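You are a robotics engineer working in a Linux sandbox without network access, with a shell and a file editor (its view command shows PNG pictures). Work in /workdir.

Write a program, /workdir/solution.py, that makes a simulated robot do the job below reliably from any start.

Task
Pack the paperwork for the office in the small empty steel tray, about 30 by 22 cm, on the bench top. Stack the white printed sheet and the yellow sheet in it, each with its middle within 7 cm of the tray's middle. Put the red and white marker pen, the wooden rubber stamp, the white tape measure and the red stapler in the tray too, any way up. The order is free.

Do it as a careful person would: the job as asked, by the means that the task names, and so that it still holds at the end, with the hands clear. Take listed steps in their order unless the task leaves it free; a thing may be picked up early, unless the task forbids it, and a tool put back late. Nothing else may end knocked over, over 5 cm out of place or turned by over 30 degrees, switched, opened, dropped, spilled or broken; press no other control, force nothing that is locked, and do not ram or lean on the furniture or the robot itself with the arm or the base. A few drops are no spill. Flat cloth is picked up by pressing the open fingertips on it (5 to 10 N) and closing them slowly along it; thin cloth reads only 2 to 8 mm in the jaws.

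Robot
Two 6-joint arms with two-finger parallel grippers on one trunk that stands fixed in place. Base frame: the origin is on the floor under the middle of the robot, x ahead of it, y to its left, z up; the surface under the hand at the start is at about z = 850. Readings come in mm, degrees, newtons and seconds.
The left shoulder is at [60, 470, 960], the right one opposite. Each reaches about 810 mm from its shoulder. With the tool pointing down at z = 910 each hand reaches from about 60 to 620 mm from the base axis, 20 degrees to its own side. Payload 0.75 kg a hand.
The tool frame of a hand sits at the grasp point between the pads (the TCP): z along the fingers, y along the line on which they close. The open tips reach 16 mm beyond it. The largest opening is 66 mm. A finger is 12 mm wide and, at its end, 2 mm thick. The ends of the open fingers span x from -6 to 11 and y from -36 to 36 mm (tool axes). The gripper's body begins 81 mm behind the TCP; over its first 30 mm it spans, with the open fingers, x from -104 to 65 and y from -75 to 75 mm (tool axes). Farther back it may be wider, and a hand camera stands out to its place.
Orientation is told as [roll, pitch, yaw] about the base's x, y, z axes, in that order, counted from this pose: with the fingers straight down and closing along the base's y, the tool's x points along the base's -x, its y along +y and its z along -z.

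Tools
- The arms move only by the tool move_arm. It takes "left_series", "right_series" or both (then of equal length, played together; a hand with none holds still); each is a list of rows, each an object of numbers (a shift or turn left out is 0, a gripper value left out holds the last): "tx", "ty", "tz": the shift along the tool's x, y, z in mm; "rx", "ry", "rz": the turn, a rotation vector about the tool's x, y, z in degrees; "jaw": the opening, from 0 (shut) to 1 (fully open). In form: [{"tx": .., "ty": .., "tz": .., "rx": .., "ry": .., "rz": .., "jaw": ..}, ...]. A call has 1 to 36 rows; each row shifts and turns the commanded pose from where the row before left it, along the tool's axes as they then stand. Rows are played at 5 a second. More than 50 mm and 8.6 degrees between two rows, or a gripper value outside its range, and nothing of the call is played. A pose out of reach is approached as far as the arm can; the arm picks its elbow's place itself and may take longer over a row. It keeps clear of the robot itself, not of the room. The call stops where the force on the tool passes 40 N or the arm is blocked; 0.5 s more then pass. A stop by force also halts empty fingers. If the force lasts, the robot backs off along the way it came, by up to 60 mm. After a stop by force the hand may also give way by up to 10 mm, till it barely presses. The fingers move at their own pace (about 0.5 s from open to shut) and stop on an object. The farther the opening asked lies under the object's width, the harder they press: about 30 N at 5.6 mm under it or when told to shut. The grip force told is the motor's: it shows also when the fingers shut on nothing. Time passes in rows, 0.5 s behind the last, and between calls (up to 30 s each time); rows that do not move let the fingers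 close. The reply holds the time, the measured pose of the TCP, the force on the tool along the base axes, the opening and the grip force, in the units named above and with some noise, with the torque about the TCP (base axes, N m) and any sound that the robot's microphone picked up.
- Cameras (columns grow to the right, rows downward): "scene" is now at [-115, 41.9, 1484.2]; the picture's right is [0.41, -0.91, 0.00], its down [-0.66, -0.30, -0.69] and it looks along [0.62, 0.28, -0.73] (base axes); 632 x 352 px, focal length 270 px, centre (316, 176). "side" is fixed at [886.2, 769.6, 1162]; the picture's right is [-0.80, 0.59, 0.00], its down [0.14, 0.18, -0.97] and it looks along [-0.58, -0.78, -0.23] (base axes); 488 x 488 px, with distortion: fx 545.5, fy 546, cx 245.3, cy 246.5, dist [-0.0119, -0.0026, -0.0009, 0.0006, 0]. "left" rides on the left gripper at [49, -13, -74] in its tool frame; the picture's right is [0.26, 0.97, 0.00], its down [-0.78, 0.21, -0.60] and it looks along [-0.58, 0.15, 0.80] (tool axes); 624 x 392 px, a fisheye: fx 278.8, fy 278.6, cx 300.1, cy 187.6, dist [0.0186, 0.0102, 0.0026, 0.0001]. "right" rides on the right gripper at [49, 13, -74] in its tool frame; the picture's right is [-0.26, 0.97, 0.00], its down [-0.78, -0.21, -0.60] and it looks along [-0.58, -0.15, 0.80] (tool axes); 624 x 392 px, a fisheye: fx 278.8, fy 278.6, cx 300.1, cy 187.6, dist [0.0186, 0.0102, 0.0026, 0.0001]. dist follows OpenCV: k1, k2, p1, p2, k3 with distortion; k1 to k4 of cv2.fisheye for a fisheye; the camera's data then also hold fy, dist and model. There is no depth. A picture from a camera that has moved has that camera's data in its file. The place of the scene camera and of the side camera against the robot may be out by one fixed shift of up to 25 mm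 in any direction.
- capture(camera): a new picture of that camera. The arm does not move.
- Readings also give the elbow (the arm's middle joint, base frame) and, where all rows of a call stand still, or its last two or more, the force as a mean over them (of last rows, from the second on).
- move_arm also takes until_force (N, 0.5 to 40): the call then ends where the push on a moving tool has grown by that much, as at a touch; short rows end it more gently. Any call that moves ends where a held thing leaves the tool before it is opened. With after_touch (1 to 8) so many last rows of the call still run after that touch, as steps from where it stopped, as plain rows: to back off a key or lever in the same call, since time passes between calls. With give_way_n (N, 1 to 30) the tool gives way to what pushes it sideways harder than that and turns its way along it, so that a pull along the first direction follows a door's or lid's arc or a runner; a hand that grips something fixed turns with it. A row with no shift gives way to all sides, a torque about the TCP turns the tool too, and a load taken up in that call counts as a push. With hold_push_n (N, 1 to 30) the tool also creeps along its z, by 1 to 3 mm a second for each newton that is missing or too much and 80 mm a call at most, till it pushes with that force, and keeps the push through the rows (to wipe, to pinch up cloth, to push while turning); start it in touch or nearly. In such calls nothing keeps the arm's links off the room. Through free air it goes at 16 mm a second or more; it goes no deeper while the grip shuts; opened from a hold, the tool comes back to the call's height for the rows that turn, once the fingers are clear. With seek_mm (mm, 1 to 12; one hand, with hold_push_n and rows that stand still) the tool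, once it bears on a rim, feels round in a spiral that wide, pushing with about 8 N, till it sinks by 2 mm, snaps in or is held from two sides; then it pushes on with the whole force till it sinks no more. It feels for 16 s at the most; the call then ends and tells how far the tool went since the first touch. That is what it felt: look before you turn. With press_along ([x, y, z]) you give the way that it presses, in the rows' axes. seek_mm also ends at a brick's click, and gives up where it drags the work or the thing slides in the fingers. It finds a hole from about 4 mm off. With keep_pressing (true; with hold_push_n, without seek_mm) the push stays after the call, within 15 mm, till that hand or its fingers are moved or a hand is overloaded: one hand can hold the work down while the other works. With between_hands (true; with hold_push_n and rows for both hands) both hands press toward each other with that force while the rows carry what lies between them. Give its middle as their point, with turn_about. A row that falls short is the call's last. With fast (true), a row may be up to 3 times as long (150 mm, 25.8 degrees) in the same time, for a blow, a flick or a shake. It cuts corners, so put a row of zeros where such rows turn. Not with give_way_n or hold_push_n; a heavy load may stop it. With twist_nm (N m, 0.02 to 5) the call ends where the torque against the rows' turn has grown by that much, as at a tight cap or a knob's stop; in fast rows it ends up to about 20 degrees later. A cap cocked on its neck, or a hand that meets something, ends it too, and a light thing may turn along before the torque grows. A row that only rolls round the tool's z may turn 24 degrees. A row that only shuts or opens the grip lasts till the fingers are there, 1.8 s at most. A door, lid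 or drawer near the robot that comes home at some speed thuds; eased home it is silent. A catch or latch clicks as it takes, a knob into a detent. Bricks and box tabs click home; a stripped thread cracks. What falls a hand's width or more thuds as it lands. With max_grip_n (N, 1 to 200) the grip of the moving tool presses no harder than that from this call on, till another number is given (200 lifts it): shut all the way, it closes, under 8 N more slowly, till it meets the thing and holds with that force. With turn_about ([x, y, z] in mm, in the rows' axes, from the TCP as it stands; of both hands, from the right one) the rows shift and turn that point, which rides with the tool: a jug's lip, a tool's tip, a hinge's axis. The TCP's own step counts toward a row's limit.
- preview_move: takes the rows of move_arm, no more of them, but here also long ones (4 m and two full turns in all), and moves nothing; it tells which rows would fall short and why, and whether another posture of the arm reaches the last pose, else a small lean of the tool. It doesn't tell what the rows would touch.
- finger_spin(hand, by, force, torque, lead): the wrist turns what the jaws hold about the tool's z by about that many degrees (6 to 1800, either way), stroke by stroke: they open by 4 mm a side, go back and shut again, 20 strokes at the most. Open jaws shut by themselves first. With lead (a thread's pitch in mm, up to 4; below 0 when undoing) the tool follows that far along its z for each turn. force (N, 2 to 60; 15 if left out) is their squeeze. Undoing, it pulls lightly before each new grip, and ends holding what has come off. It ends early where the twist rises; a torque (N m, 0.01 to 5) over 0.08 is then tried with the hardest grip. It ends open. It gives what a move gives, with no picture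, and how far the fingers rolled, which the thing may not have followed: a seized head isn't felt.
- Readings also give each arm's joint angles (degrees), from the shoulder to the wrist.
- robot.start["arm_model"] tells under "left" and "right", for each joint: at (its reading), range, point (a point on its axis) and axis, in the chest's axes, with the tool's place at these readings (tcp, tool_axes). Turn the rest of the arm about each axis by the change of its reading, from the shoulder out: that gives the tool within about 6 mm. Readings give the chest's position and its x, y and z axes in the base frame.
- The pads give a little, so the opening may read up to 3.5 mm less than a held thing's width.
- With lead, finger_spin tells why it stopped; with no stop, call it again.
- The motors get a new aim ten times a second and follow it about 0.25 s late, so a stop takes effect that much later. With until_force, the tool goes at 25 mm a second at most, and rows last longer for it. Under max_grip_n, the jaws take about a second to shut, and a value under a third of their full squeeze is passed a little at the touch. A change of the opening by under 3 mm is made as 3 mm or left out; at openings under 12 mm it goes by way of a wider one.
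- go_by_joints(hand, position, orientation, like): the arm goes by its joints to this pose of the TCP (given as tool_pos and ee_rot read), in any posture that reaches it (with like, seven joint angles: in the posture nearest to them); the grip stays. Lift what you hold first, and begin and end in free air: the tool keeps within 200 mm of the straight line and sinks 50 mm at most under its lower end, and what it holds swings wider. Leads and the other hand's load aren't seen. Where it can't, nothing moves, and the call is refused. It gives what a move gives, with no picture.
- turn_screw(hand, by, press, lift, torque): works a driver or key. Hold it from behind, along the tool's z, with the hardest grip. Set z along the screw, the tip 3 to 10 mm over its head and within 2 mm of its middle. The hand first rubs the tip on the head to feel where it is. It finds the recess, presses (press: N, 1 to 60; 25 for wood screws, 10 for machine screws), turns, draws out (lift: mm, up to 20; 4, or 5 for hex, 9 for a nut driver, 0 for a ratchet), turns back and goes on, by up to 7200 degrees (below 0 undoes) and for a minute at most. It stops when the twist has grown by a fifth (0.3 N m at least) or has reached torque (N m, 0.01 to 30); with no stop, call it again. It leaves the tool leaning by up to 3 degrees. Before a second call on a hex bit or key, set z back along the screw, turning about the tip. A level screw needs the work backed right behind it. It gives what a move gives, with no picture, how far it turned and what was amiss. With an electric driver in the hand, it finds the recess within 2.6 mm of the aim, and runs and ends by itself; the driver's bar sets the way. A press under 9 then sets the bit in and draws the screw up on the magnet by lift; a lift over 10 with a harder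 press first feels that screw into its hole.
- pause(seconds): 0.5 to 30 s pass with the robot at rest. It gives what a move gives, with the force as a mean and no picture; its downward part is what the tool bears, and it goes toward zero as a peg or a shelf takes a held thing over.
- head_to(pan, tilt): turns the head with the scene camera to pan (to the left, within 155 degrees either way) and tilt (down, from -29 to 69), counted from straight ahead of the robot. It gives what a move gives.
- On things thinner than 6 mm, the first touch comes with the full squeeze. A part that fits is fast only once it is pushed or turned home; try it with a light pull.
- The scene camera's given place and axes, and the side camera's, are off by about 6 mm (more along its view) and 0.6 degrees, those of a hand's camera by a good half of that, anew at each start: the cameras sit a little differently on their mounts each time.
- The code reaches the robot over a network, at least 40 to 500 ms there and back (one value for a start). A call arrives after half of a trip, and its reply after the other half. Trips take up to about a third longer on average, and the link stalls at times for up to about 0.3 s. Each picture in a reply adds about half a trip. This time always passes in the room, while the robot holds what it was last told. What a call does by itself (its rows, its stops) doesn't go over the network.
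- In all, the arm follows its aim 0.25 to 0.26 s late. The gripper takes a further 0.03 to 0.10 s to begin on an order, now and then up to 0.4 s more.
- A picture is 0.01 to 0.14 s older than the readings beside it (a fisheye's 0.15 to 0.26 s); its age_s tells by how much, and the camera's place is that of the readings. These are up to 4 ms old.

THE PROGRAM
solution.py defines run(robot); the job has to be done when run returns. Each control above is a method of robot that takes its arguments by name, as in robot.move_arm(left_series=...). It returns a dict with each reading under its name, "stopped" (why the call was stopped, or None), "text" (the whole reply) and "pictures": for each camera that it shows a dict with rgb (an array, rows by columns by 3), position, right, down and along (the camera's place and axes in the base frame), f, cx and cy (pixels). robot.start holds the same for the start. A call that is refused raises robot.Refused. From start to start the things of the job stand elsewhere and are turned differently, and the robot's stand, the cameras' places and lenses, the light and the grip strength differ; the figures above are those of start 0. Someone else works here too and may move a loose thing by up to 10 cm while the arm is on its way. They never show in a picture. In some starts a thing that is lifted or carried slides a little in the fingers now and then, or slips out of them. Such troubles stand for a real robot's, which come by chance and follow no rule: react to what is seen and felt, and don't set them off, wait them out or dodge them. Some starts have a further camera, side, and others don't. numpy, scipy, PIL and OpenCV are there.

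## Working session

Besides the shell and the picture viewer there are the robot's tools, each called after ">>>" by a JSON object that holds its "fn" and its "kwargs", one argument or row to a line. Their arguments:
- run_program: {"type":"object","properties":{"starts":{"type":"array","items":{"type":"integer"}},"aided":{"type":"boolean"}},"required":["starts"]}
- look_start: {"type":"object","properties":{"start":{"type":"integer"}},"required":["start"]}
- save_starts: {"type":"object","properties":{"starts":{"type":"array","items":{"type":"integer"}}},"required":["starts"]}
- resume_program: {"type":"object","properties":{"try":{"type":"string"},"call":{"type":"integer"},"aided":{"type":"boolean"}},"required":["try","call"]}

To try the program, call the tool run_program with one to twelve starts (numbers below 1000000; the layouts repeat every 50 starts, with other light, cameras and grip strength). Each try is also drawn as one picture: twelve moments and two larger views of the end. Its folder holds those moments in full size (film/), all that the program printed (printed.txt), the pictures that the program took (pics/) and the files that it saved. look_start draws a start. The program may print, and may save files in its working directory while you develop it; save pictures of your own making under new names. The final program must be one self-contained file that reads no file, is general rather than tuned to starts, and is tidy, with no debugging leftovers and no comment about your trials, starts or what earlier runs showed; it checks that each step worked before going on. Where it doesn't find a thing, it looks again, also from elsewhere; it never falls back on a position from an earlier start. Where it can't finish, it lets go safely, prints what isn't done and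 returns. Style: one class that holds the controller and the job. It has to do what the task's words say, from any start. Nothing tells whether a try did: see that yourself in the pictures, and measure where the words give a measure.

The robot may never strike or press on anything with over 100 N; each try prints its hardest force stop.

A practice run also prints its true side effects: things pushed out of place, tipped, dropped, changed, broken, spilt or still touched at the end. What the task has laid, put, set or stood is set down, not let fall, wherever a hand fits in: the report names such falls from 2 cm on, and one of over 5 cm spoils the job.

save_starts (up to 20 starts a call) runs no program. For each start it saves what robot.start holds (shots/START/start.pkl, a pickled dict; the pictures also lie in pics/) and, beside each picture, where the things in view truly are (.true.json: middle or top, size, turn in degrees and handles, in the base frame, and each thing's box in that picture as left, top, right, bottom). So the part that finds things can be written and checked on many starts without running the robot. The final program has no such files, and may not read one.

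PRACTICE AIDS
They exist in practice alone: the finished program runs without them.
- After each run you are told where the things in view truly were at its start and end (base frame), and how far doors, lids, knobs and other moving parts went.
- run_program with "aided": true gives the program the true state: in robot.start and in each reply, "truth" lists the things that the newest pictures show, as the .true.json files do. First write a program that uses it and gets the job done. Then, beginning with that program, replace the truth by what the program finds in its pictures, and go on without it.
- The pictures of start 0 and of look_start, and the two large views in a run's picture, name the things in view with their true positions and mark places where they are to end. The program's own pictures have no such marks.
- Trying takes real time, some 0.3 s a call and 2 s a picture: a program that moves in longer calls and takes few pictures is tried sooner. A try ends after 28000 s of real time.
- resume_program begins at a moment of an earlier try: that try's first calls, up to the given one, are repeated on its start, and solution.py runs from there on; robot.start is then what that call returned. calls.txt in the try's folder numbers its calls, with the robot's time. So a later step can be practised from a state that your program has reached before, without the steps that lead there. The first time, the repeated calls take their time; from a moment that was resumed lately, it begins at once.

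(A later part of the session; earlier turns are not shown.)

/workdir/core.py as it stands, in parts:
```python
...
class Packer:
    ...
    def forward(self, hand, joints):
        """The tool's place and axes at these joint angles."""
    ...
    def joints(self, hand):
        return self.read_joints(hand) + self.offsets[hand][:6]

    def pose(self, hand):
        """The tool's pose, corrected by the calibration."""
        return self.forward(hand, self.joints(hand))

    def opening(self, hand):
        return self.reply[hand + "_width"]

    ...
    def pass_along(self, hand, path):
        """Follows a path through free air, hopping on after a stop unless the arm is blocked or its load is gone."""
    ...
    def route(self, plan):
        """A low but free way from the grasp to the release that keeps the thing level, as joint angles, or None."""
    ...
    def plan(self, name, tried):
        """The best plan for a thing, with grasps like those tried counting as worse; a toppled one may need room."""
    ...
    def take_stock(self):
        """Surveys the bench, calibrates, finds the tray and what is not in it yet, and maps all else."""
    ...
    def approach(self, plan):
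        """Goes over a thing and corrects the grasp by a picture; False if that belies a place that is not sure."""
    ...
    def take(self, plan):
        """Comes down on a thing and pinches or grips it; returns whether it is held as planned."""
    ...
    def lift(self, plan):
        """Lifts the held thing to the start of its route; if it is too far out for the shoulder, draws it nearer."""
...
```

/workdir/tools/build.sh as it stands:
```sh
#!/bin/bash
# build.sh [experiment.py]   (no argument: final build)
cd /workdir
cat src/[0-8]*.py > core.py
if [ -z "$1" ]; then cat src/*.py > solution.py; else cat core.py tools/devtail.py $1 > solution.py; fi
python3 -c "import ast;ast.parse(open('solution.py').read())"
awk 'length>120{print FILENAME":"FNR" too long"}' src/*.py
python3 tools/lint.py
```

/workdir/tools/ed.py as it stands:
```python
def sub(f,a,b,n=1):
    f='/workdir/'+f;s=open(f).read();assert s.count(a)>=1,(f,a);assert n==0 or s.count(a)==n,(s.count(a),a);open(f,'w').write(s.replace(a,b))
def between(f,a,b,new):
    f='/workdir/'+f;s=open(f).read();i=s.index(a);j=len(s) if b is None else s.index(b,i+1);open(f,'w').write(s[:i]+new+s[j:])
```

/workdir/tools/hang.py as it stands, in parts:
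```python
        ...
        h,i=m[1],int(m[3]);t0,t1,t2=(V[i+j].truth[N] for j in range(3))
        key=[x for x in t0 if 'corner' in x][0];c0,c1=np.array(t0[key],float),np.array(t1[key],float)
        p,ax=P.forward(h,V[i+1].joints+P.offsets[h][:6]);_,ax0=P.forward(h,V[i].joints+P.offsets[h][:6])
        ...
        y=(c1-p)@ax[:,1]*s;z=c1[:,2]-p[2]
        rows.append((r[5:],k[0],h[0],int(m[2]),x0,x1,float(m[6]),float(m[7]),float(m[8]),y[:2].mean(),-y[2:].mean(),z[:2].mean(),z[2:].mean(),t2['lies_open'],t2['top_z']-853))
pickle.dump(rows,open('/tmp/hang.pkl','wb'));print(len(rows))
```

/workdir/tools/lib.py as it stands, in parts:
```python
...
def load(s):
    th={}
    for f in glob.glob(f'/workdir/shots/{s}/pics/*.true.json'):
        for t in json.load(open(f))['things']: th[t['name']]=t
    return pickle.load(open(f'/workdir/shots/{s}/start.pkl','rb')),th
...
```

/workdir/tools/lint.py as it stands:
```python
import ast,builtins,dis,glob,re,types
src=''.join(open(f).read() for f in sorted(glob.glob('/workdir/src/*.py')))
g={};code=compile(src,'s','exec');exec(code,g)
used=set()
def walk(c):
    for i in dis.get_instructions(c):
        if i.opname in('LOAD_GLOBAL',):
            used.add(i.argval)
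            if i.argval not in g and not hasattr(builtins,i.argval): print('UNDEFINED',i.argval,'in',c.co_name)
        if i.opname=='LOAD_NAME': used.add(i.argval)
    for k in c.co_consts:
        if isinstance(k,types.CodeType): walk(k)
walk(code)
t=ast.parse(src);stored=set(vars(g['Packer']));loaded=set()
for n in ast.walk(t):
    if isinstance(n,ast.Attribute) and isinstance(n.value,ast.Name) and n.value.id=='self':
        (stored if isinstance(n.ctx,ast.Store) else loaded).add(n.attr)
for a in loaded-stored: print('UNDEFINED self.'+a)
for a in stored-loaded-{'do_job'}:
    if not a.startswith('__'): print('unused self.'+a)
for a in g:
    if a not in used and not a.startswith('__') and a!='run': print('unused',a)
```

```bash
cd /workdir && python3 - <<'E'
import sys; sys.path.insert(0,'tools')
from ed import *
sub('tools/hang.py',"key=[x for x in t0 if 'corner' in x][0]","t2=next(v.truth[N] for v in V[i+2:] if v.truth[N]['top_z']<980);key='own_corners'")
sub('tools/hang.py',"t2['top_z']-853))","t2['top_z']-853,min(y[0]-y[3],y[1]-y[2]),np.degrees(np.arcsin(u@ax0[:,0]/np.linalg.norm(ax0[:2,0])))))")
E
python3 tools/hang.py 'runs/03*' 'runs/04*'; python3 - <<'E'
import pickle,numpy as np
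R=pickle.load(open('/tmp/hang.pkl','rb'))
R.sort(key=lambda r:r[9]+r[10])
print('run sheet hand lean x0 x1 w F w2 | A B zA zB open h mingap skew')
for r in R[:24]: print(r[0],r[1],r[2],r[3],*[f'{x:5.1f}' for x in r[4:8]],'|',*[f'{x:4.0f}' for x in r[9:13]],r[13],r[14],round(r[15]),round(r[16]))
from collections import defaultdict
G=defaultdict(list)
for r in R: G[r[1],r[2],r[3]].append(round(r[9]+r[10]))
for k in sorted(G): print(k,len(G[k]),G[k][:24])
E
```

```text
144
run sheet hand lean x0 x1 w F w2 | A B zA zB open h mingap skew
037_start110 w l 35  12.6  10.7   1.6  29.9 |   41  -12  -75 -116 0.51 47.0 10 -2
036_start80 w l 35  11.4  11.2   1.5  18.9 |   41    8  -72 -116 0.47 30.0 30 -2
045_start122 w l 35  -5.3  -8.0   1.8  19.8 |   45   19  -90  -96 0.81 53.0 50 -1
037_start130 w l 35  12.1  11.7   1.7  19.9 |   52   22  -63 -113 0.71 50.0 63 -1
041_start109 w l 35  -2.6  -2.1   1.6  15.4 |   15   66  -98  -78 0.82 47.0 79 -2
034_start74 w l 25  16.5  17.1   1.5  13.7 |   48   53  -71 -105 0.92 20.0 101 0
043_start118 w l 35   2.7  -2.1   1.6  25.8 |   45   58  -87  -79 0.86 42.0 94 -1
046_start131 w l 10   5.7   1.0   1.6  14.6 |   47   62  -87  -84 0.89 29.0 107 1
037_start83 w l 25  13.6  16.5   1.6  20.7 |   51   58  -63 -106 0.94 44.0 109 -1
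040_start105 y l 0   1.3  -1.4   1.6   6.3 |   59   50  -80  -91 0.91 35.0 109 1
037_start76 w l 25  17.8  16.7   1.5  33.0 |   49   60  -72 -100 0.9 24.0 109 0
047_start134 w l 35   1.9   0.7   1.5  32.9 |   46   64  -86  -76 0.85 42.0 108 -1
033_start62 w l 20  -2.4  -1.5   1.5  29.5 |   39   71  -92  -76 0.95 39.0 108 -1
035_start79 y l 0  -1.4  -3.3   1.7   7.6 |   55   56  -86  -87 0.98 29.0 110 -1
040_start101 w l 10  -4.7  -6.1   1.6  20.1 |   39   72  -93  -75 0.89 30.0 109 -1
046_start125 w r -15  -3.7  -1.0   1.5  33.1 |   56   55  -91  -84 0.93 18.0 108 0
045_start121 y l 0   0.2  -0.6   1.3  30.4 |   54   61  -88  -84 0.9 37.0 113 -1
040_start102 w l 15  -5.5  -5.8   1.8  11.4 |   53   62  -90  -74 0.93 21.0 112 -1
033_start66 w l 35  13.1  13.6   1.6  27.5 |   39   76  -73  -81 0.88 44.0 109 -1
038_start126 w l 35   2.8  -0.6   1.6  26.9 |   29   87  -94  -20 0.88 37.0 114 -1
034_start73 y l 0   2.2   2.0   1.4  29.0 |   61   56  -84  -83 0.95 43.0 117 -1
036_start84 w l 25  18.4  16.4   1.6  26.0 |   48   70  -74  -94 0.89 27.0 117 0
041_start112 w l 20  -1.4  -1.7   1.5  33.2 |   48   70  -89  -79 0.9 27.0 117 -1
043_start115 y l 0   1.1   0.8   1.8   2.2 |   63   55  -83  -85 0.91 36.0 115 -1
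('w', 'l', -45) 6 [136, 148, 158, 170, 181, 192]
('w', 'l', -30) 2 [151, 165]
('w', 'l', -10) 1 [147]
('w', 'l', 10) 12 [109, 111, 119, 122, 123, 124, 137, 141, 141, 143, 148, 167]
('w', 'l', 15) 1 [115]
('w', 'l', 20) 6 [110, 117, 124, 124, 140, 171]
('w', 'l', 25) 9 [101, 109, 110, 117, 126, 134, 135, 139, 142]
('w', 'l', 30) 4 [118, 121, 126, 174]
('w', 'l', 35) 13 [28, 49, 64, 74, 81, 103, 110, 115, 116, 118, 121, 137, 164]
('w', 'r', -25) 3 [118, 119, 120]
('w', 'r', -15) 3 [111, 119, 128]
('w', 'r', -5) 2 [134, 163]
('w', 'r', 25) 6 [139, 139, 141, 144, 145, 161]
('w', 'r', 30) 3 [171, 171, 172]
('w', 'r', 35) 1 [178]
('y', 'l', 0) 72 [109, 111, 115, 117, 118, 119, 119, 120, 121, 123, 123, 123, 124, 125, 126, 127, 127, 128, 129, 129, 129, 129, 130, 130]
```

```bash
cd /workdir && cat > solution.py <<'E'
import numpy as np
def run(robot):
    def show(tag):
        robot.capture(camera='scene');r=robot.capture(camera='left')
        t=r['truth'];t=t['things'] if isinstance(t,dict) else t
        for x in t:
            if x['name']=='cube test sheet': print(tag,x['centre'],x['own_corners'],x['lies_open'],x['top_z'])
    print(robot.start['left_tool_pos'],robot.start['left_ee_rot'],robot.start['left_width'],robot.start['left_contact_force'],robot.start['stopped']);show('now')
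    for k in range(5):
        r=robot.move_arm(left_series=[dict(tx=-2*0+1.6,tz=-7.)]*4);print(r['left_tool_pos'],r['left_width'],r['stopped']);show(k)
E
python3 - <<'E'
import pickle,re
R=pickle.load(open('/tmp/hang.pkl','rb'))
for r in sorted(R,key=lambda r:(r[2],r[3],r[9]+r[10])):
    if r[1]=='w' and abs(r[3])>=30:
        L=open(f'/workdir/runs/{r[0]}/log.txt').read()
        print(r[0],r[2],r[3],*[f'{x:5.1f}' for x in r[4:7]],'|',*[f'{x:4.0f}' for x in r[9:11]],r[13],re.search(r'spot white sheet True (\[[^\]]*\])',L)[1],re.search(r'PLAN white sheet \w+ \[[^\]]*\](.*) \d+s',L)[1])
E
```

```text
047_start180 l -45  -2.9  -3.5   1.6 |   63   73 0.92 [408. -94.]  6.06 True [441. 131.] 275
038_start110 l -45  -0.1  -4.3   1.6 |   68   81 0.92 [414. 386.]  6.34 True [442. 129.] 275
038_start130 l -45  -3.7  -4.8   1.4 |   72   85 0.97 [408. -94.]  6.06 True [441. 132.] 275
038_start80 l -45  -3.1  -3.4   1.3 |   90   80 0.96 [413. 388.]  6.06 True [440. 131.] 275
038_start116 l -45   1.0  -1.0   1.1 |   92   89 0.98 [410. -92.]  6.03 True [440. 132.] 275
040_start105 l -45  -0.1  -0.6   1.6 |  101   91 0.96 [411. -91.]  5.75 True [442. 133.] 275
034_start72 l -30  11.4   9.5   1.7 |   72   79 0.98 [361. 386.]  3.38 True [427. 128.] -82
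041_start107 l -30   5.6   4.2   1.8 |   72   93 0.86 [354. -86.]  2.83 True [383. 162.] 91
041_start106 l 30   0.1   1.9   1.5 |   46   72 0.9 [353. -93.]  3.46 True [376. 148.] 87
040_start103 l 30   3.3   3.2   1.6 |   51   71 0.9 [358. -87.]  2.85 True [378. 153.] 87
046_start124 l 30   2.5   0.9   1.6 |   60   66 0.91 [360. -90.]  3.51 True [390. 151.] 83
047_start135 l 30   5.8   6.4   1.8 |   82   93 0.89 [360. -84.]  2.64 True [388. 157.] 87
037_start110 l 35  12.6  10.7   1.6 |   41  -12 0.51 [414. 386.]  5.23 True [442. 146.] 271
036_start80 l 35  11.4  11.2   1.5 |   41    8 0.47 [413. 389.]  4.93 True [441. 156.] 275
045_start122 l 35  -5.3  -8.0   1.8 |   45   19 0.81 [362. 386.]  3.84 True [427. 144.] -82
037_start130 l 35  12.1  11.7   1.7 |   52   22 0.71 [408. -94.]  4.86 True [441. 156.] 275
041_start109 l 35  -2.6  -2.1   1.6 |   15   66 0.82 [367. 386.]  3.49 True [394. 154.] 275
043_start118 l 35   2.7  -2.1   1.6 |   45   58 0.86 [360. 391.]  3.15 True [390. 160.] -85
047_start134 l 35   1.9   0.7   1.5 |   46   64 0.85 [362. -88.]  3.17 True [391. 160.] -85
033_start66 l 35  13.1  13.6   1.6 |   39   76 0.88 [410. -92.]  4.8 True [440. 157.] 275
038_start126 l 35   2.8  -0.6   1.6 |   29   87 0.88 [363. -88.]  3.23 True [390. 161.] -85
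035_start80 l 35  12.5  11.2   1.5 |   53   65 0.87 [413. 388.]  4.86 True [440. 156.] 275
045_start120 l 35  -2.8  -3.2   1.6 |   50   71 0.86 [360. -96.]  3.7 True [394. 153.] 275
047_start133 l 35  -2.1  -6.0   1.5 |   56   81 0.87 [363. -94.]  3.57 True [394. 154.] 275
043_start106 l 35  -2.4  -4.7   1.5 |   86   78 0.92 [354. -93.]  3.26 True [384. 156.] -85
038_start127 r 30  -3.0  -0.3   1.5 |   87   84 0.9 [ 410. -142.]  2.25 True [425.  91.] 451
037_start77 r 30  -1.0   1.0   1.5 |   89   82 0.93 [ 410. -142.]  2.25 True [425.  91.] 451
034_start77 r 30  -1.3   1.3   1.5 |   86   86 0.93 [ 410. -141.]  2.25 True [425.  84.] 455
041_start108 r 35   2.0   4.3   1.7 |   84   94 0.94 [ 359. -138.]  4.21 True [452. 106.] 86
```

>>> {"fn": "resume_program", "kwargs": {
  "try": "055_start47",
  "call": 73,
  "aided": true
}}

```text
start 47: the program ran to its end; ended at 184 s after 17 calls; force stops 0; side effects: cube sheet is still touched; picture: runs/056_start47/film.png
truly, at the start (base frame, mm): cube test sheet middle [360.0, -90.0, 850.0], its own corners [[443.0, 8.0, 850.0], [295.0, 21.0, 850.0], [277.0, -188.0, 850.0], [425.0, -201.0, 850.0]], 100% lying open; sample tray middle [390.0, 150.0, 872.0], turned 0.0 degrees; delivery note middle [360.0, 390.0, 850.0], its own corners [[421.0, 503.0, 850.0], [274.0, 485.0, 850.0], [299.0, 277.0, 850.0], [446.0, 295.0, 850.0]], 100% lying open; marker pen middle [520.0, -300.0, 859.0], turned -153.0 degrees; rubber stamp middle [288.0, -397.0, 889.0], turned -62.0 degrees; stapler middle [612.0, -46.0, 866.0], turned -32.0 degrees; tape measure middle [554.0, 385.0, 883.0], turned 150.0 degrees; rebound hammer plunger middle [650.0, 267.0, 875.0], slid to -0.0 (shut 0.0, open 60.0); mould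 oil pot middle [680.0, 130.0, 872.0], turned -90.0 degrees; stapler arm middle [613.0, -47.0, 891.0], turned to -0.0 degrees (shut 0.0, open 9.0); rebound hammer middle [650.0, 420.0, 877.0], turned -90.0 degrees
truly, at the end (base frame, mm): cube test sheet middle [307.0, -86.0, 949.0], its own corners [[387.0, -37.0, 910.0], [240.0, -23.0, 907.0], [228.0, -126.0, 904.0], [374.0, -150.0, 908.0]], 55% lying open; sample tray middle [390.0, 150.0, 872.0], turned 0.0 degrees; delivery note middle [360.0, 390.0, 850.0], its own corners [[421.0, 503.0, 850.0], [274.0, 485.0, 850.0], [299.0, 277.0, 850.0], [446.0, 295.0, 850.0]], 100% lying open; marker pen middle [520.0, -300.0, 859.0], turned -153.0 degrees; rubber stamp middle [288.0, -397.0, 889.0], turned -62.0 degrees; stapler middle [612.0, -46.0, 866.0], turned -32.0 degrees; tape measure middle [554.0, 385.0, 883.0], turned 150.0 degrees; probe thermometer middle [290.0, -670.0, 860.0], turned -90.0 degrees; mould of fresh concrete middle [590.0, -550.0, 906.0], turned -90.0 degrees; cover meter middle [400.0, -731.0, 893.0], turned -90.0 degrees; stapler arm middle [613.0, -47.0, 891.0], turned to -0.0 degrees (shut 0.0, open 9.0); mould of fresh concrete middle [590.0, -720.0, 906.0], turned -90.0 degrees; bench scale tare button middle [694.0, -410.0, 914.0], slid to -0.0 (shut 0.0, open 2.0); concrete cube middle [350.0, -900.0, 900.0], turned -90.0 degrees
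truly, parts that move: rebound hammer plunger slides from 0 (shut) to 60 (open) mm: -0 at the start, -0 to -0 on the way, -0 at the end; stapler arm turns from 0 (shut) to 9 (open) degrees: -0 at the start, -0 to -0 on the way, -0 at the end; bench scale tare button slides from 0 (shut) to 2 (open) mm: -0 at the start, -0 to -0 on the way, -0 at the end; ultrasonic pulse tester sliding probe slides from 0 (shut) to 46 (open) mm: 0 at the start, 0 to 0 on the way, 0 at the end; ultrasonic pulse tester power switch turns from 0 (shut) to 60 (open) degrees: 0 at the start, 0 to 0 on the way, 0 at the end; ultrasonic pulse tester pulse button slides from 0 (shut) to 4 (open) mm: -0 at the start, -0 to -0 on the way, -0 at the end; cube height gauge jaw slides from 0 (shut) to 80 (open) mm: 0.3 at the start, 0.3 to 0.3 on the way, 0.3 at the end; tag printer lid turns from 0 (shut) to 85 (open) degrees: -0 at the start, -0 to -0 on the way, -0 at the end
[356.7, -89.4, 869.1] [-1.0, 36.4, 174.3] 1.6 [-2.6, 10.7, -5.2] None
now [361.0, -90.0, 852.0] [[444.0, -9.0, 850.0], [297.0, 7.0, 850.0], [277.0, -171.0, 850.0], [424.0, -188.0, 850.0]] 0.88 870.0
[348.2, -87.5, 884.7] 1.6 None
0 [352.0, -88.0, 859.0] [[435.0, -9.0, 850.0], [288.0, 6.0, 850.0], [268.0, -166.0, 850.0], [415.0, -184.0, 850.0]] 0.86 886.0
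[338.2, -85.7, 909.9] 1.6 None
1 [342.0, -87.0, 876.0] [[424.0, -17.0, 850.0], [277.0, -2.0, 850.0], [260.0, -155.0, 850.0], [406.0, -173.0, 850.0]] 0.77 912.0
[326.0, -87.0, 939.0] 1.6 None
2 [330.0, -88.0, 894.0] [[410.0, -38.0, 854.0], [263.0, -25.0, 852.0], [251.0, -130.0, 850.0], [397.0, -152.0, 853.0]] 0.55 940.0
[313.9, -84.7, 963.7] 1.6 None
3 [318.0, -86.0, 919.0] [[398.0, -37.0, 879.0], [250.0, -23.0, 878.0], [239.0, -126.0, 874.0], [385.0, -150.0, 878.0]] 0.55 965.0
[302.7, -84.9, 993.4] 1.6 None
4 [307.0, -86.0, 949.0] [[387.0, -38.0, 909.0], [240.0, -23.0, 907.0], [228.0, -126.0, 904.0], [374.0, -150.0, 908.0]] 0.54 995.0
```

```bash
cd /workdir && cat > exp/x10.py <<'E'
def experiment(d):
    d.take_stock();n='white sheet';plan=d.plan(n,[]);plan.sure=False;h=plan.hand
    def show(tag):
        d.robot.capture(camera=h);t=d.truth['cube test sheet'];p,ax=d.pose(h);c=np.array(t['own_corners'])
        print(tag,d.robot.n,p.round(),'roll',round(d.joints(h)[5]),'y',((c-p)@ax[:,1]).round(),'z',c[:,2]-850,'w',d.opening(h),d.reply['stopped'])
    d.approach(plan);d.take(plan);show('taken');d.lift(plan);show('lifted')
    print(d.forward(h,plan.route)[0][::4].round().tolist());print(plan.route[::4].round().tolist())
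    d.pass_along(h,plan.route[1:]);show('carried')
E
tools/build.sh exp/x10.py
```

```text
(no output)
```

>>> {"fn": "run_program", "kwargs": {
  "starts": [47],
  "aided": true
}}

```text
start 47: the program ran to its end; ended at 181 s after 79 calls; force stops 0; side effects: cube sheet is still touched; picture: runs/057_start47/film.png
truly, at the start (base frame, mm): cube test sheet middle [360.0, -90.0, 850.0], its own corners [[443.0, 8.0, 850.0], [295.0, 21.0, 850.0], [277.0, -188.0, 850.0], [425.0, -201.0, 850.0]], 100% lying open; sample tray middle [390.0, 150.0, 872.0], turned 0.0 degrees; delivery note middle [360.0, 390.0, 850.0], its own corners [[421.0, 503.0, 850.0], [274.0, 485.0, 850.0], [299.0, 277.0, 850.0], [446.0, 295.0, 850.0]], 100% lying open; marker pen middle [520.0, -300.0, 859.0], turned -153.0 degrees; rubber stamp middle [288.0, -397.0, 889.0], turned -62.0 degrees; stapler middle [612.0, -46.0, 866.0], turned -32.0 degrees; tape measure middle [554.0, 385.0, 883.0], turned 150.0 degrees; rebound hammer plunger middle [650.0, 267.0, 875.0], slid to -0.0 (shut 0.0, open 60.0); mould oil pot middle [680.0, 130.0, 872.0], turned -90.0 degrees; stapler arm middle [613.0, -47.0, 891.0], turned to -0.0 degrees (shut 0.0, open 9.0); rebound hammer middle [650.0, 420.0, 877.0], turned -90.0 degrees
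truly, at the end (base frame, mm): cube test sheet middle [396.0, 156.0, 988.0], its own corners [[458.0, 92.0, 946.0], [475.0, 232.0, 988.0], [350.0, 219.0, 930.0], [349.0, 73.0, 948.0]], 57% lying open; sample tray middle [390.0, 150.0, 872.0], turned 0.0 degrees; delivery note middle [360.0, 390.0, 850.0], its own corners [[421.0, 503.0, 850.0], [274.0, 485.0, 850.0], [299.0, 277.0, 850.0], [446.0, 295.0, 850.0]], 100% lying open; marker pen middle [520.0, -300.0, 859.0], turned -153.0 degrees; rubber stamp middle [288.0, -397.0, 889.0], turned -62.0 degrees; stapler middle [612.0, -46.0, 866.0], turned -32.0 degrees; tape measure middle [554.0, 385.0, 883.0], turned 150.0 degrees; probe thermometer middle [290.0, -670.0, 860.0], turned -90.0 degrees; mould of fresh concrete middle [590.0, -550.0, 906.0], turned -90.0 degrees; cover meter middle [400.0, -731.0, 893.0], turned -90.0 degrees; rebound hammer plunger middle [650.0, 267.0, 875.0], slid to -0.0 (shut 0.0, open 60.0); mould oil pot middle [680.0, 130.0, 872.0], turned -90.0 degrees; stapler arm middle [613.0, -47.0, 891.0], turned to -0.0 degrees (shut 0.0, open 9.0); mould of fresh concrete middle [590.0, -720.0, 906.0], turned -90.0 degrees; bench scale tare button middle [694.0, -410.0, 914.0], slid to -0.0 (shut 0.0, open 2.0); rebound hammer middle [650.0, 420.0, 877.0], turned -90.0 degrees
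truly, parts that move: rebound hammer plunger slides from 0 (shut) to 60 (open) mm: -0 at the start, -0 to -0 on the way, -0 at the end; stapler arm turns from 0 (shut) to 9 (open) degrees: -0 at the start, -0 to -0 on the way, -0 at the end; bench scale tare button slides from 0 (shut) to 2 (open) mm: -0 at the start, -0 to -0 on the way, -0 at the end; ultrasonic pulse tester sliding probe slides from 0 (shut) to 46 (open) mm: 0 at the start, 0 to 0 on the way, 0 at the end; ultrasonic pulse tester power switch turns from 0 (shut) to 60 (open) degrees: 0 at the start, 0 to 0 on the way, 0 at the end; ultrasonic pulse tester pulse button slides from 0 (shut) to 4 (open) mm: -0 at the start, -0 to -0 on the way, -0 at the end; cube height gauge jaw slides from 0 (shut) to 80 (open) mm: 0.3 at the start, 0.3 to 0.3 on the way, 0.3 at the end; tag printer print button slides from 0 (shut) to 4 (open) mm: -0 at the start, -0 to -0 on the way, -0 at the end
taken 74 [353. -91. 868.] roll -104 y [-89. -96.  85.  88.] z [17.  0.  0.  0.] w 1.6 None
lifted 76 [ 341.  -54. 1012.] roll -114 y [-72. -59.  52.  47.] z [91. 77. 79. 69.] w 1.6 None
[[341.0, -56.0, 1021.0], [349.0, -5.0, 1021.0], [346.0, 60.0, 1021.0], [330.0, 117.0, 1021.0], [303.0, 161.0, 1022.0], [273.0, 188.0, 1022.0], [245.0, 199.0, 1022.0], [225.0, 197.0, 1022.0], [218.0, 183.0, 1023.0], [227.0, 166.0, 1023.0], [252.0, 149.0, 1023.0], [291.0, 140.0, 1023.0], [341.0, 144.0, 1024.0], [388.0, 158.0, 1024.0]]
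[[72.0, 42.0, 40.0, -32.0, 83.0, -114.0], [70.0, 37.0, 49.0, -35.0, 88.0, -99.0], [68.0, 32.0, 58.0, -35.0, 96.0, -81.0], [66.0, 27.0, 66.0, -31.0, 104.0, -63.0], [63.0, 23.0, 72.0, -24.0, 111.0, -45.0], [60.0, 20.0, 77.0, -14.0, 115.0, -25.0], [57.0, 17.0, 81.0, -2.0, 117.0, -4.0], [54.0, 15.0, 85.0, 9.0, 114.0, 16.0], [50.0, 12.0, 88.0, 19.0, 109.0, 35.0], [46.0, 10.0, 91.0, 27.0, 101.0, 51.0], [42.0, 9.0, 93.0, 32.0, 92.0, 66.0], [38.0, 8.0, 94.0, 35.0, 82.0, 81.0], [34.0, 7.0, 96.0, 36.0, 72.0, 95.0], [31.0, 6.0, 96.0, 34.0, 63.0, 108.0]]
carried 79 [ 390.  160. 1025.] roll 109 y [-68. -85.  40.  41.] z [ 96. 138.  80.  98.] w 1.6 None
```

```bash
cd /workdir && cat > solution.py <<'E'
import numpy as np
def run(robot):
    def show(tag):
        r=robot.capture(camera='left')
        t=r['truth'];t=t['things'] if isinstance(t,dict) else t
        for x in t:
            if x['name']=='cube test sheet':
                c=np.array(x['own_corners']);print(tag,x['own_corners'],'spread',np.linalg.norm(c[0]-c[3]).round(),np.linalg.norm(c[1]-c[2]).round(),x['lies_open'],x['top_z'])
    print(robot.start['left_tool_pos'],robot.start['left_ee_rot'],robot.start['left_width'],robot.start['left_contact_force'],robot.start['stopped']);show('now')
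    for k in range(3):
        robot.pause(seconds=5);show(k)
E
```

```text
(no output)
```

>>> {"fn": "resume_program", "kwargs": {
  "try": "055_start47",
  "call": 74,
  "aided": true
}}

```text
start 47: the program ran to its end; ended at 193 s after 7 calls; force stops 0; side effects: cube sheet is still touched; picture: runs/058_start47/film.png
truly, at the start (base frame, mm): cube test sheet middle [360.0, -90.0, 850.0], its own corners [[443.0, 8.0, 850.0], [295.0, 21.0, 850.0], [277.0, -188.0, 850.0], [425.0, -201.0, 850.0]], 100% lying open; sample tray middle [390.0, 150.0, 872.0], turned 0.0 degrees; delivery note middle [360.0, 390.0, 850.0], its own corners [[421.0, 503.0, 850.0], [274.0, 485.0, 850.0], [299.0, 277.0, 850.0], [446.0, 295.0, 850.0]], 100% lying open; marker pen middle [520.0, -300.0, 859.0], turned -153.0 degrees; rubber stamp middle [288.0, -397.0, 889.0], turned -62.0 degrees; stapler middle [612.0, -46.0, 866.0], turned -32.0 degrees; tape measure middle [554.0, 385.0, 883.0], turned 150.0 degrees; rebound hammer plunger middle [650.0, 267.0, 875.0], slid to -0.0 (shut 0.0, open 60.0); mould oil pot middle [680.0, 130.0, 872.0], turned -90.0 degrees; stapler arm middle [613.0, -47.0, 891.0], turned to -0.0 degrees (shut 0.0, open 9.0); rebound hammer middle [650.0, 420.0, 877.0], turned -90.0 degrees
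truly, at the end (base frame, mm): cube test sheet middle [348.0, -52.0, 971.0], its own corners [[428.0, -3.0, 931.0], [280.0, 12.0, 931.0], [269.0, -92.0, 926.0], [414.0, -116.0, 929.0]], 55% lying open; sample tray middle [390.0, 150.0, 872.0], turned 0.0 degrees; delivery note middle [360.0, 390.0, 850.0], its own corners [[421.0, 503.0, 850.0], [274.0, 485.0, 850.0], [299.0, 277.0, 850.0], [446.0, 295.0, 850.0]], 100% lying open; marker pen middle [520.0, -300.0, 859.0], turned -153.0 degrees; rubber stamp middle [288.0, -397.0, 889.0], turned -62.0 degrees; stapler middle [612.0, -46.0, 866.0], turned -32.0 degrees; tape measure middle [554.0, 385.0, 883.0], turned 150.0 degrees; probe thermometer middle [290.0, -670.0, 860.0], turned -90.0 degrees; stapler arm middle [613.0, -47.0, 891.0], turned to -0.0 degrees (shut 0.0, open 9.0); mould of fresh concrete middle [590.0, -550.0, 906.0], turned -90.0 degrees; cover meter middle [400.0, -731.0, 893.0], turned -90.0 degrees; mould of fresh concrete middle [590.0, -720.0, 906.0], turned -90.0 degrees; bench scale tare button middle [694.0, -410.0, 914.0], slid to -0.0 (shut 0.0, open 2.0); mould oil pot middle [680.0, 130.0, 872.0], turned -90.0 degrees; concrete cube middle [350.0, -900.0, 900.0], turned -90.0 degrees
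truly, parts that move: rebound hammer plunger slides from 0 (shut) to 60 (open) mm: -0 at the start, -0 to -0 on the way, -0 at the end; stapler arm turns from 0 (shut) to 9 (open) degrees: -0 at the start, -0 to -0 on the way, -0 at the end; bench scale tare button slides from 0 (shut) to 2 (open) mm: -0 at the start, -0 to -0 on the way, -0 at the end
[343.8, -51.1, 1014.6] [-2.4, 35.6, 173.8] 1.6 [0.9, -2.2, -8.0] None
now [[428.0, -3.0, 930.0], [280.0, 12.0, 931.0], [269.0, -92.0, 926.0], [414.0, -116.0, 930.0]] spread 114.0 105.0 0.55 1017.0
0 [[428.0, -3.0, 931.0], [280.0, 12.0, 931.0], [269.0, -92.0, 926.0], [414.0, -116.0, 929.0]] spread 114.0 105.0 0.55 1017.0
1 [[428.0, -3.0, 931.0], [280.0, 12.0, 931.0], [269.0, -92.0, 926.0], [414.0, -116.0, 929.0]] spread 114.0 105.0 0.55 1017.0
2 [[428.0, -3.0, 931.0], [280.0, 12.0, 931.0], [269.0, -92.0, 926.0], [414.0, -116.0, 929.0]] spread 114.0 105.0 0.55 1017.0
```

```bash
cd /workdir && tools/build.sh && cmp solution.py exp/final_054.py && echo same && wc -l solution.py && ls src && ls runs | tail -30
```

```text
same
1252 solution.py
00_head.py
10_motion.py
20_camera.py
30_find.py
40_map.py
50_plan.py
55_track.py
60_job.py
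90_run.py
047_start133
047_start134
047_start135
047_start136
047_start137
047_start180
048_start180
049_start150
049_start151
049_start152
049_start153
050_start80
051_start100
052_start100
053_start128
054_start38
054_start39
054_start40
054_start41
054_start42
054_start43
055_start44
055_start45
055_start46
055_start47
055_start48
055_start49
056_start47
057_start47
058_start47
```

```bash
cd /workdir && cat src/50_plan.py
```

```text
    # ------------------------------------------------------------------ planning

    def tray_margin(self, points):
        """How far points lie inside the tray's walls; negative outside."""
        tray = self.things["tray"]
        return (TRAY_HALF - abs((points[..., :2] - tray.spot) @ tray.axes[:2, :2])).min(-1)

    @staticmethod
    def raised(hand, places, axes, rise, limit=FULL_REACH):
        """Where the tool comes from or goes to: above these places, in the plane of its pads, and within reach."""
        way = UP - axes[..., 2:, 1] * axes[..., 1]
        low = places - axes[..., 2] * HAND_LENGTH - SHOULDER[hand]
        high = low + rise * way / way[..., 2:]
        limit = np.maximum(np.linalg.norm(low, axis=-1, keepdims=True) + rise / 100, limit)
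        share = np.sqrt(limit ** 2 - high[..., 2:] ** 2) / np.linalg.norm(high[..., :2], axis=-1, keepdims=True)
        return places + high - low - high * (1, 1, 0) * np.maximum(1 - share, 0)

    def strain(self, hand, places, axes, hover):
        """A penalty for poses near the arm's limits; infinite where the pose or the way to it is out of reach."""
        joints, reached = self.inverse(hand, np.stack([places, self.raised(hand, places, axes, hover)]), axes)
        read = joints - self.offsets[hand][:6]
        spare = np.minimum(read - JOINT_LOW, JOINT_HIGH - read).min((0, -1))
        penalty = (np.maximum(46 - joints[0, ..., 2], 0) / 8) ** 2 + np.maximum(6 - spare, 0) / 2
        return np.where(reached.all(0), penalty, np.inf)

    def crowding(self, hand, field, places, axes, balls, wanted):
        """A penalty for coming nearer to obstacles than wanted, at these poses or on the way to them."""
        way = [self.raised(hand, places, axes, rise) for rise in (0, 20, 45)]
        gap = np.min([self.clearance(field, stage, axes, balls) for stage in way], 0)
        return 4 * (1 - np.clip(gap / wanted, 0, 1)) ** 2 + 3 * np.maximum(4 - gap, 0)

    def grasps(self, hand, thing, grips, field, others):
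        """The better ways for a hand to take a thing by one of these grips."""
        flexible = thing.kind in ("stapler", "tape measure") and thing.attitude == (0, 0)
        flat = thing.kind == "sheet"
        leans = np.array(list(product(range(-60, 61, 5), range(-40, 41, 8) if flexible else [0],
                                      [0] if flat else (0, -10, 10, -20, 20))))
        turns = self.turn("z", leans[:, 2]) @ self.turn("x", leans[:, 1]) @ self.turn("y", 180 + leans[:, 0])
        hover = SHEET_HOVER if flat else HOVER
        awkward = (leans[:, 0] / (20 if flat else 30)) ** 2 + abs(leans) @ (0, 0.2, 0.14 if flexible else 0.5)
        floor = BENCH + TRAY_FLOOR * (self.tray_margin(thing.spot) > 0) + (1 if flat else 3)
        options = []
        for point, closing, width, penalty in grips:
            if closing is None:
                headings = np.arange(0, 360, 15)
            elif abs(thing.axes[2, closing]) < 0.3:
                headings = np.degrees(np.arctan2(*thing.axes[1::-1, closing])) + np.array([90, -90])
            else:
                continue
            axes = (self.turn("z", headings)[:, None] @ turns).reshape(-1, 3, 3)
            places = thing.place + thing.axes @ point - axes @ PAD
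            opening = min(width + 30, FULL_OPENING)
            balls = self.hand_balls(opening)
            places[:, 2] = np.maximum(places[:, 2], floor - (axes[:, 2] @ balls[balls[:, 3] == 0, :3].T).min(1))
            costs = penalty + np.tile(awkward, len(headings)) + self.strain(hand, places, axes, hover)
            if width == FULL_OPENING:
                costs[axes[..., 2] @ thing.axes[:, 2] > -0.3] = np.inf
            keep = np.flatnonzero(np.isfinite(costs))
            costs[keep] += (self.crowding(hand, field, places[keep], axes[keep], balls, 9)
                            + self.crowding(hand, others, places[keep], axes[keep], balls, 20))
            options += [SimpleNamespace(hand=hand, place=places[n], axes=axes[n], width=width, opening=opening,
                                        flat=flat, hover=hover, cost=costs[n], lean=leans[n % len(leans)])
                        for n in keep]
        options.sort(key=lambda grasp: grasp.cost)
        return [grasp for pitch in set(leans[:, 0]) for grasp in [g for g in options if g.lean[0] == pitch][:3]]

    def loaded_balls(self, grasp, thing):
        """The hand as it lets go and the thing in it, as balls in the tool's axes."""
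        load = np.insert((self.surface(thing, 22) - grasp.place) @ grasp.axes, 3, 0, axis=1)
        return np.r_[self.hand_balls(grasp.width + 18), load]

    def resting_places(self, thing, in_tray):
        """Spots, turns about the vertical and penalties for setting a thing down in the tray or else beside it."""
        tray = self.things["tray"]
        if in_tray:
            step = 8 if thing.kind == "sheet" else 14
            spots = tray.spot + step * np.array(list(product(range(-9, 10), range(-6, 7)))) @ tray.axes[:2, :2].T
        else:
            spots = np.array(list(product(self.front + np.arange(10, 280, 18), tray.spot[1] - np.arange(130, 400, 18))))
        yaws = np.add.outer((0, 180), range(-12, 13, 4)).ravel() if thing.kind == "sheet" else np.arange(0, 360, 15)
        turns = np.tile(tray.yaw + yaws - thing.yaw, len(spots))
        spots = spots.repeat(len(yaws), 0)
        rim = cv2.convexHull(np.float32(self.surface(thing)[:, :2] - thing.spot))[:, 0]
        rims = spots[:, None] + rim @ self.turn("z", -turns)[:, :2, :2]
        reach = spots - SHOULDER["left"][:2]
        distance, from_middle = np.linalg.norm([reach, spots - tray.spot], axis=2)
        if in_tray:
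            keep = self.tray_margin(rims).min(1) > 10
            if thing.kind == "sheet":
                costs = (from_middle / 30) ** 2
            else:
                costs = (900 - np.linalg.norm(spots - SHOULDER["right"][:2], axis=1)) / 250
                costs += abs(self.tray_margin(spots) - 75) / 40
            if thing.kind in ("marker", "stamp"):
                # Light things roll or topple off the crease that pinching leaves across the middle of a sheet.
                costs += np.clip(100 - abs((spots - tray.spot) @ tray.axes[:2, 0]), 0, 60) / 20
        else:
            keep = (rims[..., 0].min(1) > self.front - 15) & (from_middle < self.apart(thing, tray) - 30)
            across = np.sin(np.radians(thing.yaw + turns) - np.arctan2(reach[:, 1], reach[:, 0]))
            costs = 7 + np.maximum(distance - 550, 0) / 40 * (1 + 2 * across ** 2)
        return spots[keep], turns[keep], costs[keep]

    def route(self, plan):
        """A low but free way from the grasp to the release that keeps the thing level, as joint angles, or None."""
        hand, ends = plan.hand, ((plan.place, plan.axes), (plan.end_place, plan.end_axes))
        rolls = [self.inverse(hand, *end)[0] @ (1, 0, 0, 0, 0, -1) * SIDE[hand] for end in ends]
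        turn = plan.turn + 360 * round((rolls[1] - rolls[0] - plan.turn) / 360)
        best, best_gap = None, LEAST_GAP
        for rise in [SHEET_HOVER] if plan.flat else range(46, 131, 14):
            start, end = (self.raised(hand, place, axes, rise, limit) - axes[:, 2] * HAND_LENGTH
                          for (place, axes), limit in zip(ends, (EASY_REACH, FULL_REACH)))
            shares = np.r_[0, self.ease(np.linalg.norm(end - start) / 22 + abs(turn) / 8)]
            axes = self.turn("z", shares * turn) @ plan.axes
            places = start + shares[:, None] * (end - start) + axes[..., 2] * HAND_LENGTH
            joints, reached = self.inverse(hand, places, axes)
            if reached.all() and abs(np.diff(joints, axis=0)).max() < 40:
                gap = self.clearance(plan.field, places, axes, plan.balls).min()
                if gap > AMPLE_GAP:
                    return joints
                if gap > best_gap:
                    best, best_gap = joints, gap + 3
        return best

    def plan_for(self, name, grasps):
        """The best way to bring a thing by one of these grasps into the tray, or else nearer to it; or None."""
        thing, field = self.things[name], self.distances(without=name)
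        resting = {in_tray: self.resting_places(thing, in_tray) for in_tray in (True, False)}
        best, bound = None, HOPELESS
        for grasp, in_tray in product(sorted(grasps, key=lambda grasp: grasp.cost), resting):
            hand, (spots, turns, costs) = grasp.hand, resting[in_tray]
            spins, foot = self.turn("z", turns), np.r_[thing.spot, BENCH]
            places = np.insert(spots, 2, BENCH + TRAY_FLOOR * in_tray, axis=1) + spins @ (grasp.place - foot)
            axes = spins @ grasp.axes
            roll = self.inverse(hand, places, axes)[0][:, 5] - self.inverse(hand, grasp.place, grasp.axes)[0][5]
            costs = costs + grasp.cost + self.strain(hand, places, axes, grasp.hover) + abs(roll) / 150
            keep = np.flatnonzero(costs < bound)
            balls = self.loaded_balls(grasp, thing)
            costs[keep] += self.crowding(hand, field, places[keep], axes[keep], balls, 20)
            for n in keep[np.argsort(costs[keep])[:12]]:
                if costs[n] >= bound:
                    break
                plan = SimpleNamespace(**dict(
                    vars(grasp), end_place=places[n], end_axes=axes[n], end_spot=spots[n], end_yaw=thing.yaw + turns[n],
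                    turn=turns[n], in_tray=in_tray, field=field, balls=balls, name=name, drag=None))
                plan.route = self.route(plan)
                if plan.route is not None:
                    best, bound = plan, costs[n]
        return best

    def plan_drag(self, name, field):
        """The best way to set the fingertips on top of a thing and drag it nearer in a straight line, or None."""
        thing = self.things[name]
        grips = [((np.r_[thing.spot, self.surface(thing)[:, 2].max()] - thing.place) @ thing.axes, None, 0, 0)]
        touches = [touch for hand in HANDS for touch in self.grasps(hand, thing, grips, field, field)
                   if touch.lean[0] in DRAG_LEANS]
        shifts = np.concatenate([length * self.turn("z", range(0, 360, 6))[..., 0] for length in range(30, 160, 15)])
        best, bound = None, CRAMPED
        for touch in touches:
            reach, balls = np.r_[thing.spot - SHOULDER[touch.hand][:2], 0], self.loaded_balls(touch, thing)
            gains = np.linalg.norm(reach) - np.maximum(np.linalg.norm(reach + shifts, axis=1), NEAR_REACH)
            gaps = np.min([self.clearance(field, touch.place + share * shifts, touch.axes[None], balls)
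                           for share in np.linspace(0.2, 1, 9)], 0)
            costs = touch.cost + self.strain(touch.hand, touch.place + shifts, touch.axes, HOVER) - gains / 15
            costs += np.where((gaps > 0) & (gains > 15), np.maximum(10 - gaps, 0) ** 2 / 20, np.inf)
            if costs.min() < bound:
                best, bound = SimpleNamespace(**vars(touch), name=name, drag=shifts[costs.argmin()]), costs.min()
        return best

    def plan(self, name, tried):
        """The best plan for a thing, with grasps like those tried counting as worse; a toppled one may need room."""
        thing, fields = self.things[name], (self.distances(), self.distances(without=name))
        grasps = [grasp for hand in HANDS for grasp in self.grasps(hand, thing, GRIPS[thing.kind], *fields)]
        for grasp, (hand, place, axes) in product(grasps, tried):
            if grasp.hand == hand and np.linalg.norm(grasp.place - place) < 20:
                grasp.cost += max(1.5 - np.linalg.norm(self.untwist(axes.T @ grasp.axes)) / 20, 0)
        plan = self.plan_for(name, grasps)
        if thing.attitude != (0, 0) and self.tray_margin(thing.spot) < 0 and (plan is None or plan.cost > CRAMPED):
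            return self.plan_drag(name, fields[1]) or plan
        return plan
```

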